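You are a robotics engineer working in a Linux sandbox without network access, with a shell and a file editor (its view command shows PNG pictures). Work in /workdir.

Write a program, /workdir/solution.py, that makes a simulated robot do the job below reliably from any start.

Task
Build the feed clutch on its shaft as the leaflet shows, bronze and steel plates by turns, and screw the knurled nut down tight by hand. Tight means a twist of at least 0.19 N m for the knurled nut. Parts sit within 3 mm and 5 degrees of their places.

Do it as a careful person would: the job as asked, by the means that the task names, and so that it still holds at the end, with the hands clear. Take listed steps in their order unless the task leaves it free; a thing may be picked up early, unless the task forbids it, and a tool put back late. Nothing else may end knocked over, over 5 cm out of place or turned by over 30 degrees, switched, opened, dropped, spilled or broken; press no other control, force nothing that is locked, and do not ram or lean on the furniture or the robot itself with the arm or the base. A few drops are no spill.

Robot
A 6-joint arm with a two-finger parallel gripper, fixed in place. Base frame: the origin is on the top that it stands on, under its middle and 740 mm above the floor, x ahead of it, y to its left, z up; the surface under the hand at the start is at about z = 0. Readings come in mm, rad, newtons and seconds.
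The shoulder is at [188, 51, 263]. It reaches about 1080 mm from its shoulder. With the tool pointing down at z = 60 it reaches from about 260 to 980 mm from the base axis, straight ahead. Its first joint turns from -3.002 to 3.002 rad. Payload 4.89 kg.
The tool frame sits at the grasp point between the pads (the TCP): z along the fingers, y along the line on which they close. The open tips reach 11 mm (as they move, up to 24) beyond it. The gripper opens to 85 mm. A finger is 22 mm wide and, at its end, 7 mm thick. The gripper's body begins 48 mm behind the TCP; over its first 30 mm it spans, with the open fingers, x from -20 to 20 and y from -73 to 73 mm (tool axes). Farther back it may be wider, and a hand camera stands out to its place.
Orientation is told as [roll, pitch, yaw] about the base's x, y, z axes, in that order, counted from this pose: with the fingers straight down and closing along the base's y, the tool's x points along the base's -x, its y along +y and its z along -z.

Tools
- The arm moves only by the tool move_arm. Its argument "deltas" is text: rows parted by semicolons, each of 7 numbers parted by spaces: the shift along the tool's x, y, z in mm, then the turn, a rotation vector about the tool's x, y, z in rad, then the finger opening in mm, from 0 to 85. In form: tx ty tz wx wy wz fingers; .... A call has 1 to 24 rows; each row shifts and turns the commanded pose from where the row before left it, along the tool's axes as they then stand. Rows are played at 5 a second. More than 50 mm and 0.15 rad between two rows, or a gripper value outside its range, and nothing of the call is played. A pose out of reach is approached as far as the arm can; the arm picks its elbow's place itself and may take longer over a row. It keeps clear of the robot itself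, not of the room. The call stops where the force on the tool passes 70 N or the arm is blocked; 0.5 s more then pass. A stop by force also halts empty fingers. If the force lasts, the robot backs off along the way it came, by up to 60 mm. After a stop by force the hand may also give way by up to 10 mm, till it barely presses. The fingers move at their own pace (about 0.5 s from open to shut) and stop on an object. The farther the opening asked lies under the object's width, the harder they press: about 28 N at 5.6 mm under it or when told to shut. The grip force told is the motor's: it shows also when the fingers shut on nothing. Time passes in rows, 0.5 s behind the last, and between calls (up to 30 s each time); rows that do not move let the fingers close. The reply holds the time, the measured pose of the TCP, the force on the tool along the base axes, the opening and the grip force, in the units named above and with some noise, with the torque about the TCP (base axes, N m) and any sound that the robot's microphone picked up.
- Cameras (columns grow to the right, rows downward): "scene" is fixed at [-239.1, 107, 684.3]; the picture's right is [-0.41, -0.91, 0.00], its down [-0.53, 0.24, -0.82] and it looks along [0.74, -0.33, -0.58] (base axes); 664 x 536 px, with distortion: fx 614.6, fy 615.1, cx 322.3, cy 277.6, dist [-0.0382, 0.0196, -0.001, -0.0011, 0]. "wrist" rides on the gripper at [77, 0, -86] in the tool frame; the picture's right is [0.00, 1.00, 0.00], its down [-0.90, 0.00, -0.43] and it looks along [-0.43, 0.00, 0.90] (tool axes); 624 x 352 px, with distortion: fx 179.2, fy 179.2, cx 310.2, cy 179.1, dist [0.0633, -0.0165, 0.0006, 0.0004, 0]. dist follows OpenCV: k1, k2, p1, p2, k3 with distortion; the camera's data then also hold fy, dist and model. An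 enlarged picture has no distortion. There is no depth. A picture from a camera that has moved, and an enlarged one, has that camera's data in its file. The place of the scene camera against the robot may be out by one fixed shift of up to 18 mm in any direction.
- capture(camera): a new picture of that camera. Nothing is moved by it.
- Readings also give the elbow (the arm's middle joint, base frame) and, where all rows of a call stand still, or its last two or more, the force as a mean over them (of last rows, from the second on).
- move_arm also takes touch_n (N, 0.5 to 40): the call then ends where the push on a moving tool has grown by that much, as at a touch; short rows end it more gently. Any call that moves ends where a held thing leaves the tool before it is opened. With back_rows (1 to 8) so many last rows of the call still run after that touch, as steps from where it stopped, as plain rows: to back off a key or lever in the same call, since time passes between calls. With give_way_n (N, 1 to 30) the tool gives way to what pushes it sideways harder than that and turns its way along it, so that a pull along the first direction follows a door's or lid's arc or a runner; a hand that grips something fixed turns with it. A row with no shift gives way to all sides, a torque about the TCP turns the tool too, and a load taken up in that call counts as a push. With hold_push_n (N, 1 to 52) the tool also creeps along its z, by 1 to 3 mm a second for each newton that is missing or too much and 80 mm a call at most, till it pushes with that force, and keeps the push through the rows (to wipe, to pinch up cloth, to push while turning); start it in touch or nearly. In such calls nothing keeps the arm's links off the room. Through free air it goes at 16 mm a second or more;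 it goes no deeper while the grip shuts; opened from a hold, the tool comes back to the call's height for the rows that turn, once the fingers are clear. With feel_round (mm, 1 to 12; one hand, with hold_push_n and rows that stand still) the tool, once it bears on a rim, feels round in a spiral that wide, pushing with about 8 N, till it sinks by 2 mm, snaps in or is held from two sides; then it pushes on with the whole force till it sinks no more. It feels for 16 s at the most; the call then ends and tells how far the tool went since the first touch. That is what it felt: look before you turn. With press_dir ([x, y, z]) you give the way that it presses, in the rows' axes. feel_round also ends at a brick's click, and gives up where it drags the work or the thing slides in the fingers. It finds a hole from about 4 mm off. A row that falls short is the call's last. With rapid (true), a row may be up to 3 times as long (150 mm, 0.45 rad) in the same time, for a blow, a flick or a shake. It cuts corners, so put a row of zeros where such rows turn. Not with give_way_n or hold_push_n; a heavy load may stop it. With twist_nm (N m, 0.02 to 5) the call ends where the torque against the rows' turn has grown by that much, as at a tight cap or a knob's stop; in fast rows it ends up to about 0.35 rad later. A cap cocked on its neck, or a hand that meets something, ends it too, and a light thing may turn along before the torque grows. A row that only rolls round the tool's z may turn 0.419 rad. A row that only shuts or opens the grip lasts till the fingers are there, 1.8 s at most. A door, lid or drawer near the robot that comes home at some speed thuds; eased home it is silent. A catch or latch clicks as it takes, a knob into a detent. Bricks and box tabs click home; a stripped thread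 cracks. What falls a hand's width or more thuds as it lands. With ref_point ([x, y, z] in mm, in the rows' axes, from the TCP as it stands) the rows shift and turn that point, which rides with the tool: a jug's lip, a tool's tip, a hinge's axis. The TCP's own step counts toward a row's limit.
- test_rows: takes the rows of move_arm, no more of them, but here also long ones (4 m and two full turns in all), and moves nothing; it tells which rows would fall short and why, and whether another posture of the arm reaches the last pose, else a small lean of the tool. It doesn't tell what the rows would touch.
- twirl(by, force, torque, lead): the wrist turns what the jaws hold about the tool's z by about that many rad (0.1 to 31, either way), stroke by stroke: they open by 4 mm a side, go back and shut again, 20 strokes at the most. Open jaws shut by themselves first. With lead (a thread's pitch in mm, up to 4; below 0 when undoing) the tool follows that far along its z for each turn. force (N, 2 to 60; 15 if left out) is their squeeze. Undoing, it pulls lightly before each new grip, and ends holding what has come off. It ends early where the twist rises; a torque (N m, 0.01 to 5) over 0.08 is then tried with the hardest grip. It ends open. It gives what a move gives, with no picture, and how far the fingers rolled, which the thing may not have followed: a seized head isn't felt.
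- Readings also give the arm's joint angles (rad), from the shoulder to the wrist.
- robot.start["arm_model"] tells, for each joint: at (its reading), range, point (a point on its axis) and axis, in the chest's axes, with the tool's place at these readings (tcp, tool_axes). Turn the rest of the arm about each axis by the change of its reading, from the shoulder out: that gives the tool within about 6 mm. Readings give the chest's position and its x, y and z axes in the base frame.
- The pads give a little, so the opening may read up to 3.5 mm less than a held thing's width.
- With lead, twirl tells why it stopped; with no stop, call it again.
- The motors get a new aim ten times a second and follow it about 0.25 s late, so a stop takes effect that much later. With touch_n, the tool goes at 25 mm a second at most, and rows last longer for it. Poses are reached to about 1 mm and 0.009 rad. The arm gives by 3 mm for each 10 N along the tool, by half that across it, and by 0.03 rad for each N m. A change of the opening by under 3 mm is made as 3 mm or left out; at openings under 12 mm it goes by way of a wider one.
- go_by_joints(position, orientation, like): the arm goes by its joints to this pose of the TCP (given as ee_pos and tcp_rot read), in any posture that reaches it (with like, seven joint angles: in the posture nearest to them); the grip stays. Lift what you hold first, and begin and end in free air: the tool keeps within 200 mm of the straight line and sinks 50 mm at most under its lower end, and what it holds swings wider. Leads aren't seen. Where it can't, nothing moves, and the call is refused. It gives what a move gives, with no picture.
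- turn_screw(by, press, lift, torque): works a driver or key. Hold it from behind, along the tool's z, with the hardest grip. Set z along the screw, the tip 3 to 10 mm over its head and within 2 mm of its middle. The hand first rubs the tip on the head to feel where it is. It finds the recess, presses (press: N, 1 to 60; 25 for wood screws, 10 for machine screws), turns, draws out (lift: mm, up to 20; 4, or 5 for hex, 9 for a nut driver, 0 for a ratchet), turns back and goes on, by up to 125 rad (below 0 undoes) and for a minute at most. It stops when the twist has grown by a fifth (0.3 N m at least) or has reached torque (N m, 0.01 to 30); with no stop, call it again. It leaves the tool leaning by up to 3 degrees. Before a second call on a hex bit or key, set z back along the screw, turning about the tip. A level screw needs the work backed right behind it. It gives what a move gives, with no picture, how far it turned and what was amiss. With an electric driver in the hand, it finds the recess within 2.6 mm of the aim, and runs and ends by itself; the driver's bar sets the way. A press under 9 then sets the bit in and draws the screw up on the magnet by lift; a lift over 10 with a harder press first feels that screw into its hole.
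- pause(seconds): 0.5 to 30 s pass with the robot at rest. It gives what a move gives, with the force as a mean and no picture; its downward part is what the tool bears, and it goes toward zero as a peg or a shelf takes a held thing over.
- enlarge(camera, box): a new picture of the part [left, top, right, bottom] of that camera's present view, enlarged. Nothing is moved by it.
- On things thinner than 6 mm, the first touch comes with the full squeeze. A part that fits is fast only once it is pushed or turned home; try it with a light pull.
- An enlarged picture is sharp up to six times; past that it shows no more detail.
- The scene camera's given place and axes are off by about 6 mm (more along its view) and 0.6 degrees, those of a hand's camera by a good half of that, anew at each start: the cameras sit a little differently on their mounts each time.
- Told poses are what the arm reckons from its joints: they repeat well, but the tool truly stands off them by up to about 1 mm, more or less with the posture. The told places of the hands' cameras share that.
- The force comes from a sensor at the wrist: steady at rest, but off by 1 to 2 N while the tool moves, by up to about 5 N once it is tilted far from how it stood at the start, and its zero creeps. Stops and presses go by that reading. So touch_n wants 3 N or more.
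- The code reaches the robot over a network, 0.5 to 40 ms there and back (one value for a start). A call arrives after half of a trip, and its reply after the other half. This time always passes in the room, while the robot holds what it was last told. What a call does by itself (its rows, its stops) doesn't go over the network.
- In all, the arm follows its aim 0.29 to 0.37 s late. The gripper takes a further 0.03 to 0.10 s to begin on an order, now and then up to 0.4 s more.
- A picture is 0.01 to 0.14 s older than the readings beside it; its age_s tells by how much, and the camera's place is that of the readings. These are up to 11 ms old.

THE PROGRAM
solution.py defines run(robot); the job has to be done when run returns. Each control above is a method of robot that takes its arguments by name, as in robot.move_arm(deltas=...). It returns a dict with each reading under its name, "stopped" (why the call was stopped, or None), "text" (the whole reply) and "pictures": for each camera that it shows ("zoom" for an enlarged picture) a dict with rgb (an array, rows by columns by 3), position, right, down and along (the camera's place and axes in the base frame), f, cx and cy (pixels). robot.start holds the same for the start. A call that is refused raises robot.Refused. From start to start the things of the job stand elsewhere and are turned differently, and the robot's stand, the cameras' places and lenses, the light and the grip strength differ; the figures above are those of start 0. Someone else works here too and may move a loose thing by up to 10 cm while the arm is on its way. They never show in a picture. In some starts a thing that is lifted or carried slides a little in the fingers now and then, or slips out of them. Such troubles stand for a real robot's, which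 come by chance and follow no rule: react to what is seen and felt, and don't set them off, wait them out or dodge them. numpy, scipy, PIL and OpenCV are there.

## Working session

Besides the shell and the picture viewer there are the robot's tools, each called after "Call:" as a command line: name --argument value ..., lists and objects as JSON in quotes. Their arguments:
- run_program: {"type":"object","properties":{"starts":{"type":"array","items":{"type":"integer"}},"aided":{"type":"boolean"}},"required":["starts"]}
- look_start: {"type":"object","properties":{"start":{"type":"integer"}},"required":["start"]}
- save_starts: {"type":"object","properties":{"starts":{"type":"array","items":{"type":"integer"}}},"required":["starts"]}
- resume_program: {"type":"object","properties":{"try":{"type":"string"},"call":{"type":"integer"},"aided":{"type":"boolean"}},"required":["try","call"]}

Start 0 reads:
t: 0.0
ee_pos: [376.6, -430.0, 410.2]
tcp_rot: [0.0, 0.0, 0.0]
contact_force: [0.0, 0.0, 0.0]
ft_torque: [0.0, 0.0, 0.0]
finger_gap: 85.1
finger_force: 0.0
joint angles: [-1.19, 0.063, 0.0, 1.599, 1.66, 1.571, -1.189]
elbow: [76.1, -22.0, 687.0]
chest position: [-0.0, -0.0, 263.1]
chest axes: [[1.0, 0.0, 0.0], [0.0, 1.0, 0.0], [0.0, 0.0, 1.0]]
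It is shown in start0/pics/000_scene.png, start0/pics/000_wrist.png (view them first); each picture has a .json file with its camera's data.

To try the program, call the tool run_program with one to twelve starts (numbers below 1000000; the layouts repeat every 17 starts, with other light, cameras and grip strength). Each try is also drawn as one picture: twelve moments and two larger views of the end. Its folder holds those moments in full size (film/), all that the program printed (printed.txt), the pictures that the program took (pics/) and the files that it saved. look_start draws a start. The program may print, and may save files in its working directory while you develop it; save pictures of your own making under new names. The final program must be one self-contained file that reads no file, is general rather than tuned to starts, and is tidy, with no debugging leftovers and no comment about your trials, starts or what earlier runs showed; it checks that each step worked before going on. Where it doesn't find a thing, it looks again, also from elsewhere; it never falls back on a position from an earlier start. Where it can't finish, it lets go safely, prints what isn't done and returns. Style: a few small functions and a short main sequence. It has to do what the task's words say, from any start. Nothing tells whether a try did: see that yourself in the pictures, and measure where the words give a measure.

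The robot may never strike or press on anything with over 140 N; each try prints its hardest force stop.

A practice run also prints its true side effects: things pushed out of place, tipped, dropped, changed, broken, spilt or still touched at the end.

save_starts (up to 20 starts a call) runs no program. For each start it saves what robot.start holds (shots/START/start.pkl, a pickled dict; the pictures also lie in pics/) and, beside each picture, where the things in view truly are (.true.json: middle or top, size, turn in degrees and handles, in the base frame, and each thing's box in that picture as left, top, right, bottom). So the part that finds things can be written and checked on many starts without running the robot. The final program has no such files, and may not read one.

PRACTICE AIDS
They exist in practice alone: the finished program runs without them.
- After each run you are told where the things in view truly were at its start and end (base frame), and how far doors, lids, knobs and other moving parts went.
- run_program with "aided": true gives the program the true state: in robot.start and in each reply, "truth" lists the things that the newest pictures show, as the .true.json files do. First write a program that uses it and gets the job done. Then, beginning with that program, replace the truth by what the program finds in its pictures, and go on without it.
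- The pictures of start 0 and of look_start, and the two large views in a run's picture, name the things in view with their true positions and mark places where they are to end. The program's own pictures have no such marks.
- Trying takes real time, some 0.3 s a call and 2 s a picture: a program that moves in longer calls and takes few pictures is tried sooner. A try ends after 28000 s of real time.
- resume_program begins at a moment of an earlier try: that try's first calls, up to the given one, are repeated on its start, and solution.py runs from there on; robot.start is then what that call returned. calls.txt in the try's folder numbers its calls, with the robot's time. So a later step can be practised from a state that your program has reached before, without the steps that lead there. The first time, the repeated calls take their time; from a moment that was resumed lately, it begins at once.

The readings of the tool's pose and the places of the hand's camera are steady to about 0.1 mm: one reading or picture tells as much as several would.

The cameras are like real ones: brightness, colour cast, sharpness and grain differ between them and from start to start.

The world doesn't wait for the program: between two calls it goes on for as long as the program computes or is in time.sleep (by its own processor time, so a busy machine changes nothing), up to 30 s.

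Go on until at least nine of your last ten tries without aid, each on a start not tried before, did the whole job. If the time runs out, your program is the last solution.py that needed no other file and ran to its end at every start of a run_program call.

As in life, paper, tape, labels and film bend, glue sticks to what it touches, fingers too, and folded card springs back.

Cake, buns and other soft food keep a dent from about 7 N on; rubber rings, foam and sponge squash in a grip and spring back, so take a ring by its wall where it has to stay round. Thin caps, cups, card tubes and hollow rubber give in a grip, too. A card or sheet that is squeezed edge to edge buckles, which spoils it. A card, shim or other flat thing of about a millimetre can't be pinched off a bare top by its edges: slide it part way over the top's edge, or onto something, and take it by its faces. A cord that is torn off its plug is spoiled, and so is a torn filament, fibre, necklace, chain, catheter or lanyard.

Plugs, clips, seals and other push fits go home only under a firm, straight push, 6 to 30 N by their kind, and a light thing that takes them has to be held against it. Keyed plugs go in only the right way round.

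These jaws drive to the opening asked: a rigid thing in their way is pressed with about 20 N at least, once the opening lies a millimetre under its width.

```bash
cd /workdir; ls -laR . | head -50; cat start0/pics/*.json; nproc; python3 -c "import cv2,scipy,numpy;print(cv2.__version__,scipy.__version__,numpy.__version__)"
```

```text
.:
total 16
drwxr-xr-x  4 agent agent 4096 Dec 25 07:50 .
drwxr-xr-x 22 root  root  4096 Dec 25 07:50 ..
drwxr-xr-x  2 agent agent 4096 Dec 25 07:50 pics
drwxr-xr-x  3 agent agent 4096 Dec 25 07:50 start0

./pics:
total 8
drwxr-xr-x 2 agent agent 4096 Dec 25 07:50 .
drwxr-xr-x 4 agent agent 4096 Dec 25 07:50 ..

./start0:
total 12
drwxr-xr-x 3 agent agent 4096 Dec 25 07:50 .
drwxr-xr-x 4 agent agent 4096 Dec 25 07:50 ..
drwxr-xr-x 2 agent agent 4096 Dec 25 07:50 pics

./start0/pics:
total 752
drwxr-xr-x 2 agent agent   4096 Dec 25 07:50 .
drwxr-xr-x 3 agent agent   4096 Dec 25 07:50 ..
-rw-r--r-- 1 agent agent    276 Jan  1  1970 000_scene.json
-rw-r--r-- 1 agent agent 435475 Jan  1  1970 000_scene.png
-rw-r--r-- 1 agent agent    272 Jan  1  1970 000_wrist.json
-rw-r--r-- 1 agent agent 312122 Jan  1  1970 000_wrist.png
{"position": [-239.1, 107.0, 684.3], "right": [-0.4081, -0.9129, 0.0], "down": [-0.5287, 0.2363, -0.8152], "along": [0.7443, -0.3327, -0.5791], "f": 614.6, "cx": 322.3, "cy": 277.6, "fy": 615.1, "dist": [-0.0382, 0.0196, -0.001, -0.0011, 0], "model": "radial", "age_s": 0.021}{"position": [299.2, -429.8, 495.1], "right": [0.001, 1.0, -0.0014], "down": [0.9025, -0.0003, 0.4307], "along": [0.4307, -0.0017, -0.9025], "f": 179.2, "cx": 310.2, "cy": 179.1, "fy": 179.2, "dist": [0.0633, -0.0165, 0.0006, 0.0004, 0], "model": "radial", "age_s": 0.026}2
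4.12.0 1.16.1 2.3.5
```

View /workdir/start0/pics/000_scene.png

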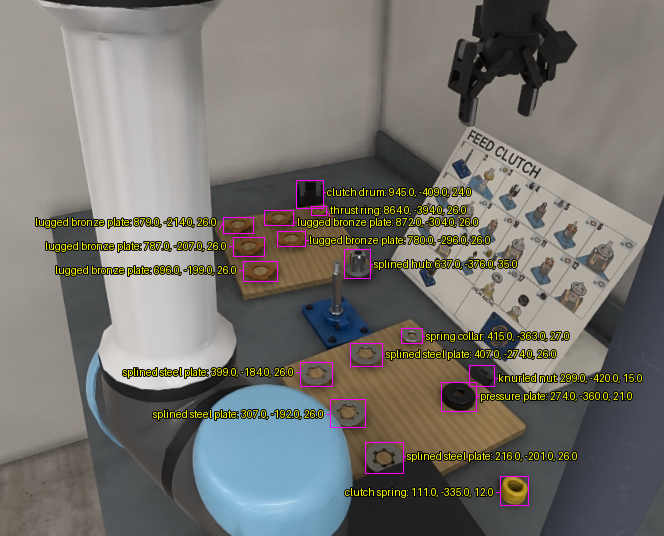

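View /workdir/start0/pics/000_wrist.png

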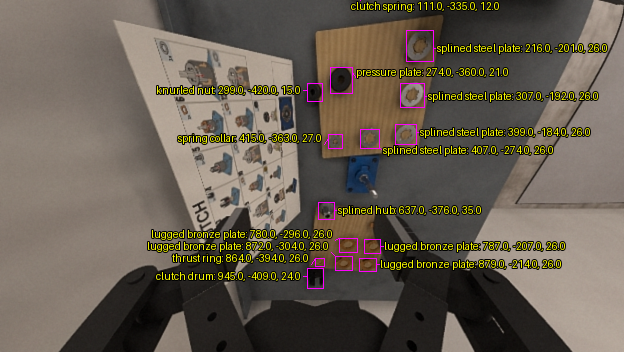

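Call:
save_starts --starts '[0,1,2,3,4,5,6,7,8,9,10,11,12,13,14,15,16]'

```text
shots/0: start.pkl, pics/000_scene.true.json, pics/000_wrist.true.json
shots/1: start.pkl, pics/000_scene.true.json, pics/000_wrist.true.json
shots/2: start.pkl, pics/000_scene.true.json, pics/000_wrist.true.json
shots/3: start.pkl, pics/000_scene.true.json, pics/000_wrist.true.json
shots/4: start.pkl, pics/000_scene.true.json, pics/000_wrist.true.json
shots/5: start.pkl, pics/000_scene.true.json, pics/000_wrist.true.json
shots/6: start.pkl, pics/000_scene.true.json, pics/000_wrist.true.json
shots/7: start.pkl, pics/000_scene.true.json, pics/000_wrist.true.json
shots/8: start.pkl, pics/000_scene.true.json, pics/000_wrist.true.json
shots/9: start.pkl, pics/000_scene.true.json, pics/000_wrist.true.json
shots/10: start.pkl, pics/000_scene.true.json, pics/000_wrist.true.json
shots/11: start.pkl, pics/000_scene.true.json, pics/000_wrist.true.json
shots/12: start.pkl, pics/000_scene.true.json, pics/000_wrist.true.json
shots/13: start.pkl, pics/000_scene.true.json, pics/000_wrist.true.json
shots/14: start.pkl, pics/000_scene.true.json, pics/000_wrist.true.json
shots/15: start.pkl, pics/000_scene.true.json, pics/000_wrist.true.json
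shots/16: start.pkl, pics/000_scene.true.json, pics/000_wrist.true.json
```

```bash
cd /workdir; ls -R shots/0; cat shots/0/pics/000_scene.true.json; echo; python3 -c "
import pickle
s=pickle.load(open('shots/0/start.pkl','rb'))
for k,v in s.items():
    if k=='pictures':
        for c,p in v.items(): print(c,{a:(b if a!='rgb' else b.shape) for a,b in p.items()})
    else: print(k,v)
"
```

```text
shots/0:
pics
start.pkl

shots/0/pics:
000_scene.json
000_scene.png
000_scene.true.json
000_wrist.json
000_wrist.png
000_wrist.true.json
{"time_s": 0.0, "things": [{"name": "thrust ring", "centre": [864.0, -394.0, 26.0], "size": [34.0, 34.0, 4.0], "yaw": 175.0, "tilt": 0, "foot_top_z": [24.0, 28.0], "box": [311, 206, 326, 215]}, {"name": "clutch drum", "centre": [945.0, -409.0, 24.0], "size": [62.0, 62.0, 47.0], "yaw": -70.0, "tilt": 0, "foot_top_z": [0.0, 47.0], "box": [296, 180, 323, 208]}, {"name": "splined hub", "centre": [637.0, -376.0, 35.0], "size": [50.0, 50.0, 42.0], "yaw": -137.0, "tilt": 0, "foot_top_z": [14.0, 56.0], "box": [344, 249, 370, 278]}, {"name": "lugged bronze plate", "centre": [879.0, -214.0, 26.0], "size": [61.0, 61.0, 4.0], "yaw": 159.0, "tilt": 0, "foot_top_z": [24.0, 28.0], "box": [223, 217, 253, 233]}, {"name": "splined steel plate", "centre": [399.0, -184.0, 26.0], "size": [50.0, 50.0, 3.0], "yaw": -158.0, "tilt": 0, "foot_top_z": [24.0, 27.0], "box": [300, 362, 332, 386]}, {"name": "lugged bronze plate", "centre": [787.0, -207.0, 26.0], "size": [61.0, 61.0, 4.0], "yaw": 167.0, "tilt": 0, "foot_top_z": [24.0, 28.0], "box": [233, 237, 264, 256]}, {"name": "splined steel plate", "centre": [307.0, -192.0, 26.0], "size": [50.0, 50.0, 3.0], "yaw": -124.0, "tilt": 0, "foot_top_z": [24.0, 27.0], "box": [330, 399, 365, 427]}, {"name": "lugged bronze plate",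 "centre": [696.0, -199.0, 26.0], "size": [61.0, 61.0, 4.0], "yaw": 175.0, "tilt": 0, "foot_top_z": [24.0, 28.0], "box": [243, 261, 277, 281]}, {"name": "splined steel plate", "centre": [216.0, -201.0, 26.0], "size": [50.0, 50.0, 3.0], "yaw": -90.0, "tilt": 0, "foot_top_z": [24.0, 27.0], "box": [365, 442, 403, 473]}, {"name": "lugged bronze plate", "centre": [872.0, -304.0, 26.0], "size": [61.0, 61.0, 4.0], "yaw": -177.0, "tilt": 0, "foot_top_z": [24.0, 28.0], "box": [264, 210, 293, 225]}, {"name": "splined steel plate", "centre": [407.0, -274.0, 26.0], "size": [50.0, 50.0, 3.0], "yaw": -56.0, "tilt": 0, "foot_top_z": [24.0, 27.0], "box": [350, 343, 382, 366]}, {"name": "lugged bronze plate", "centre": [780.0, -296.0, 26.0], "size": [61.0, 61.0, 4.0], "yaw": -169.0, "tilt": 0, "foot_top_z": [24.0, 28.0], "box": [277, 231, 305, 246]}, {"name": "pressure plate", "centre": [274.0, -360.0, 21.0], "size": [50.0, 50.0, 13.0], "yaw": -145.0, "tilt": 0, "foot_top_z": [14.0, 27.0], "box": [441, 382, 476, 411]}, {"name": "clutch spring", "centre": [111.0, -335.0, 12.0], "size": [32.0, 32.0, 23.0], "yaw": -101.0, "tilt": 0, "foot_top_z": [0.0, 23.0], "box": [500, 476, 528, 505]}, {"name": "spring collar", "centre": [415.0, -363.0, 27.0], "size": [34.0, 34.0, 5.0], "yaw": -175.0, "tilt": 0, "foot_top_z": [24.0, 29.0], "box": [401, 328, 422, 343]}, {"name": "knurled nut", "centre": [299.0, -420.0, 15.0], "size": [36.0, 36.0, 14.0], "yaw": 82.0, "tilt": 33, "foot_top_z": [-2.0, 32.0], "box": [469, 365, 494, 386]}]}
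stopped None
text t: 0.0
ee_pos: [376.6, -430.0, 410.2]
tcp_rot: [0.0, 0.0, 0.0]
contact_force: [0.0, 0.0, 0.0]
ft_torque: [0.0, 0.0, 0.0]
finger_gap: 85.1
finger_force: 0.0
joint angles: [-1.19, 0.063, 0.0, 1.599, 1.66, 1.571, -1.189]
elbow: [76.1, -22.0, 687.0]
chest position: [-0.0, -0.0, 263.1]
chest axes: [[1.0, 0.0, 0.0], [0.0, 1.0, 0.0], [0.0, 0.0, 1.0]]
t 0.0
ee_pos [376.6, -430.0, 410.2]
tcp_rot [0.0, 0.0, 0.0]
contact_force [0.0, 0.0, 0.0]
ft_torque [0.0, 0.0, 0.0]
finger_gap 85.1
finger_force 0.0
joint angles [-1.19, 0.063, 0.0, 1.599, 1.66, 1.571, -1.189]
elbow [76.1, -22.0, 687.0]
chest position [-0.0, -0.0, 263.1]
chest axes [[1.0, 0.0, 0.0], [0.0, 1.0, 0.0], [0.0, 0.0, 1.0]]
scene {'position': array([-239.1,  107. ,  684.3]), 'right': array([-0.4081, -0.9129,  0.    ]), 'down': array([-0.5287,  0.2363, -0.8152]), 'along': array([ 0.7443, -0.3327, -0.5791]), 'f': 614.6, 'cx': 322.3, 'cy': 277.6, 'fy': 615.1, 'dist': array([-0.0382,  0.0196, -0.001 , -0.0011,  0.    ]), 'model': 'radial', 'age_s': 0.021, 'rgb': (536, 664, 3)}
wrist {'position': array([ 299.2, -429.8,  495.1]), 'right': array([ 0.001 ,  1.    , -0.0014]), 'down': array([ 9.025e-01, -3.000e-04,  4.307e-01]), 'along': array([ 0.4307, -0.0017, -0.9025]), 'f': 179.2, 'cx': 310.2, 'cy': 179.1, 'fy': 179.2, 'dist': array([ 0.0633, -0.0165,  0.0006,  0.0004,  0.    ]), 'model': 'radial', 'age_s': 0.026, 'rgb': (352, 624, 3)}
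arm_model {'at': [-1.18997, 0.06196, 0.0, 1.59837, 1.66051, 1.57045, -1.18927], 'range': [[-2.96706, 2.96706], [-1.65806, 1.95477], [0.0, 0.0], [0.03491, 2.86234], [-1.15192, 4.76475], [-2.96706, 2.96706], [-3.05433, 3.05433]], 'point': [[60.0, 0.0, 0.0], [188.1, 51.3, 0.0], [188.1, 51.3, 0.0], [76.3, -21.9, 424.2], [221.4, -384.3, 389.2], [339.3, -337.1, 389.2], [376.5, -430.0, 289.2]], 'axis': [[0.0, 0.0, 1.0], [0.9284, 0.3717, 0.0], [0.0, 0.0, 0.0], [0.9284, 0.3717, 0.0], [-0.9284, -0.3717, 0.0], [-0.3717, 0.9284, -0.0001], [0.0004, 0.0001, -1.0]], 'slides': [False, False, False, False, False, False, False], 'tcp': [376.6, -429.9, 147.1], 'tool_axes': [[-1.0, 0.0007, -0.0004], [0.0007, 1.0, 0.0001], [0.0004, 0.0001, -1.0]]}
```

```bash
cd /workdir; mkdir -p my; python3 -c "
import pickle,cv2,numpy as np
for cam,n in (('scene',6),('wrist',9)):
  ims=[]
  for i in range(17):
    s=pickle.load(open(f'shots/{i}/start.pkl','rb'))
    im=s['pictures'][cam]['rgb'][:,:,::-1].copy()
    print(i,cam,im.shape,s['ee_pos'],s['tcp_rot'],s['pictures'][cam]['position'],s['pictures'][cam]['f'])
    im=cv2.resize(im,(664,536) if cam=='scene' else (624,352))
    cv2.putText(im,str(i),(10,30),0,1,(0,0,255),2)
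    ims.append(im)
  ims.append(ims[0]*0)
  for j in range(0,18,n):
    g=ims[j:j+n]
    cv2.imwrite(f'my/{cam}{j//n}.png',np.vstack([np.hstack(g[k:k+3]) for k in range(0,n,3)]))
"
```

```text
0 scene (536, 664, 3) [376.6, -430.0, 410.2] [0.0, 0.0, 0.0] [-239.1  107.   684.3] 614.6
1 scene (536, 664, 3) [388.7, -441.8, 367.0] [0.0, 0.0, 0.0] [ 627.7  -66.6 1125.8] 655.9
2 scene (536, 664, 3) [433.9, 114.3, 327.1] [0.0, 0.0, 0.0] [-219.3  442.1 1493.3] 705.0
3 scene (536, 664, 3) [533.8, 131.7, 349.4] [0.0, 0.0, 0.0] [ 460.    -7.8 1102.1] 625.8
4 scene (536, 664, 3) [360.5, -394.2, 362.7] [-0.001, -0.002, 0.002] [-186.   105.5  793. ] 705.0
5 scene (536, 664, 3) [147.6, -514.9, 363.5] [0.0, 0.0, 0.0] [ 470.3  -67.1 1116. ] 572.9
6 scene (536, 664, 3) [424.9, 138.0, 320.7] [0.0, 0.0, -0.002] [ 459.6   68.4 1069.6] 598.3
7 scene (536, 664, 3) [627.3, 112.9, 356.7] [0.0, 0.0, -0.002] [ 758.4  -21.4 1078.6] 482.5
8 scene (536, 664, 3) [503.1, 16.1, 378.8] [0.002, 0.0, -0.002] [ 633.6    6.9 1089.4] 670.6
9 scene (536, 664, 3) [400.8, -478.6, 366.1] [0.0, 0.0, 0.002] [ 729.    69.2 1091.2] 509.1
10 scene (536, 664, 3) [396.0, -436.0, 357.1] [0.0, 0.0, 0.0] [ 511.4  -33.8 1105.2] 599.2
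11 scene (536, 664, 3) [582.6, 84.0, 402.2] [0.0, 0.0, 0.0] [ 829.1  -16.9 1091.7] 505.4
12 scene (536, 664, 3) [427.6, 119.5, 423.6] [0.0, 0.0, 0.0] [ 636.1  119.  1089.6] 573.1
13 scene (536, 664, 3) [243.2, -496.1, 415.0] [0.0, 0.0, 0.0] [ 632.2   82.2 1026.4] 490.8
14 scene (536, 664, 3) [213.1, -526.2, 363.2] [0.0, 0.0, 0.002] [ 565.2  131.5 1407.8] 705.0
15 scene (536, 664, 3) [509.9, 48.6, 359.8] [-0.002, 0.0, -0.002] [ 553.3 -668.6  406.3] 600.3
16 scene (536, 664, 3) [567.8, -294.6, 361.9] [0.0, 0.0, 0.0] [1068.2  295.2  716.1] 643.4
0 wrist (352, 624, 3) [376.6, -430.0, 410.2] [0.0, 0.0, 0.0] [ 299.2 -429.8  495.1] 179.2
1 wrist (352, 624, 3) [388.7, -441.8, 367.0] [0.0, 0.0, 0.0] [ 311.3 -441.9  451.8] 179.2
2 wrist (352, 624, 3) [433.9, 114.3, 327.1] [0.0, 0.0, 0.0] [357.5 114.4 412.1] 179.2
3 wrist (352, 624, 3) [533.8, 131.7, 349.4] [0.0, 0.0, 0.0] [457.2 131.4 434.7] 179.2
4 wrist (352, 624, 3) [360.5, -394.2, 362.7] [-0.001, -0.002, 0.002] [ 283.8 -394.3  447.6] 179.2
5 wrist (352, 624, 3) [147.6, -514.9, 363.5] [0.0, 0.0, 0.0] [  71.1 -515.1  448.4] 179.2
6 wrist (352, 624, 3) [424.9, 138.0, 320.7] [0.0, 0.0, -0.002] [348.2 137.9 405.6] 179.2
7 wrist (352, 624, 3) [627.3, 112.9, 356.7] [0.0, 0.0, -0.002] [550.3 113.4 441.7] 179.2
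8 wrist (352, 624, 3) [503.1, 16.1, 378.8] [0.002, 0.0, -0.002] [426.8  15.8 463.8] 179.2
9 wrist (352, 624, 3) [400.8, -478.6, 366.1] [0.0, 0.0, 0.002] [ 324.3 -479.   450.9] 179.2
10 wrist (352, 624, 3) [396.0, -436.0, 357.1] [0.0, 0.0, 0.0] [ 319.5 -436.3  442.3] 179.2
11 wrist (352, 624, 3) [582.6, 84.0, 402.2] [0.0, 0.0, 0.0] [506.2  84.2 487.2] 179.2
12 wrist (352, 624, 3) [427.6, 119.5, 423.6] [0.0, 0.0, 0.0] [350.4 119.3 508.3] 179.2
13 wrist (352, 624, 3) [243.2, -496.1, 415.0] [0.0, 0.0, 0.0] [ 166.6 -496.1  500.2] 179.2
14 wrist (352, 624, 3) [213.1, -526.2, 363.2] [0.0, 0.0, 0.002] [ 136.5 -526.7  448.5] 179.2
15 wrist (352, 624, 3) [509.9, 48.6, 359.8] [-0.002, 0.0, -0.002] [433.1  48.8 445.2] 179.2
16 wrist (352, 624, 3) [567.8, -294.6, 361.9] [0.0, 0.0, 0.0] [ 490.9 -294.9  447.3] 179.2
```

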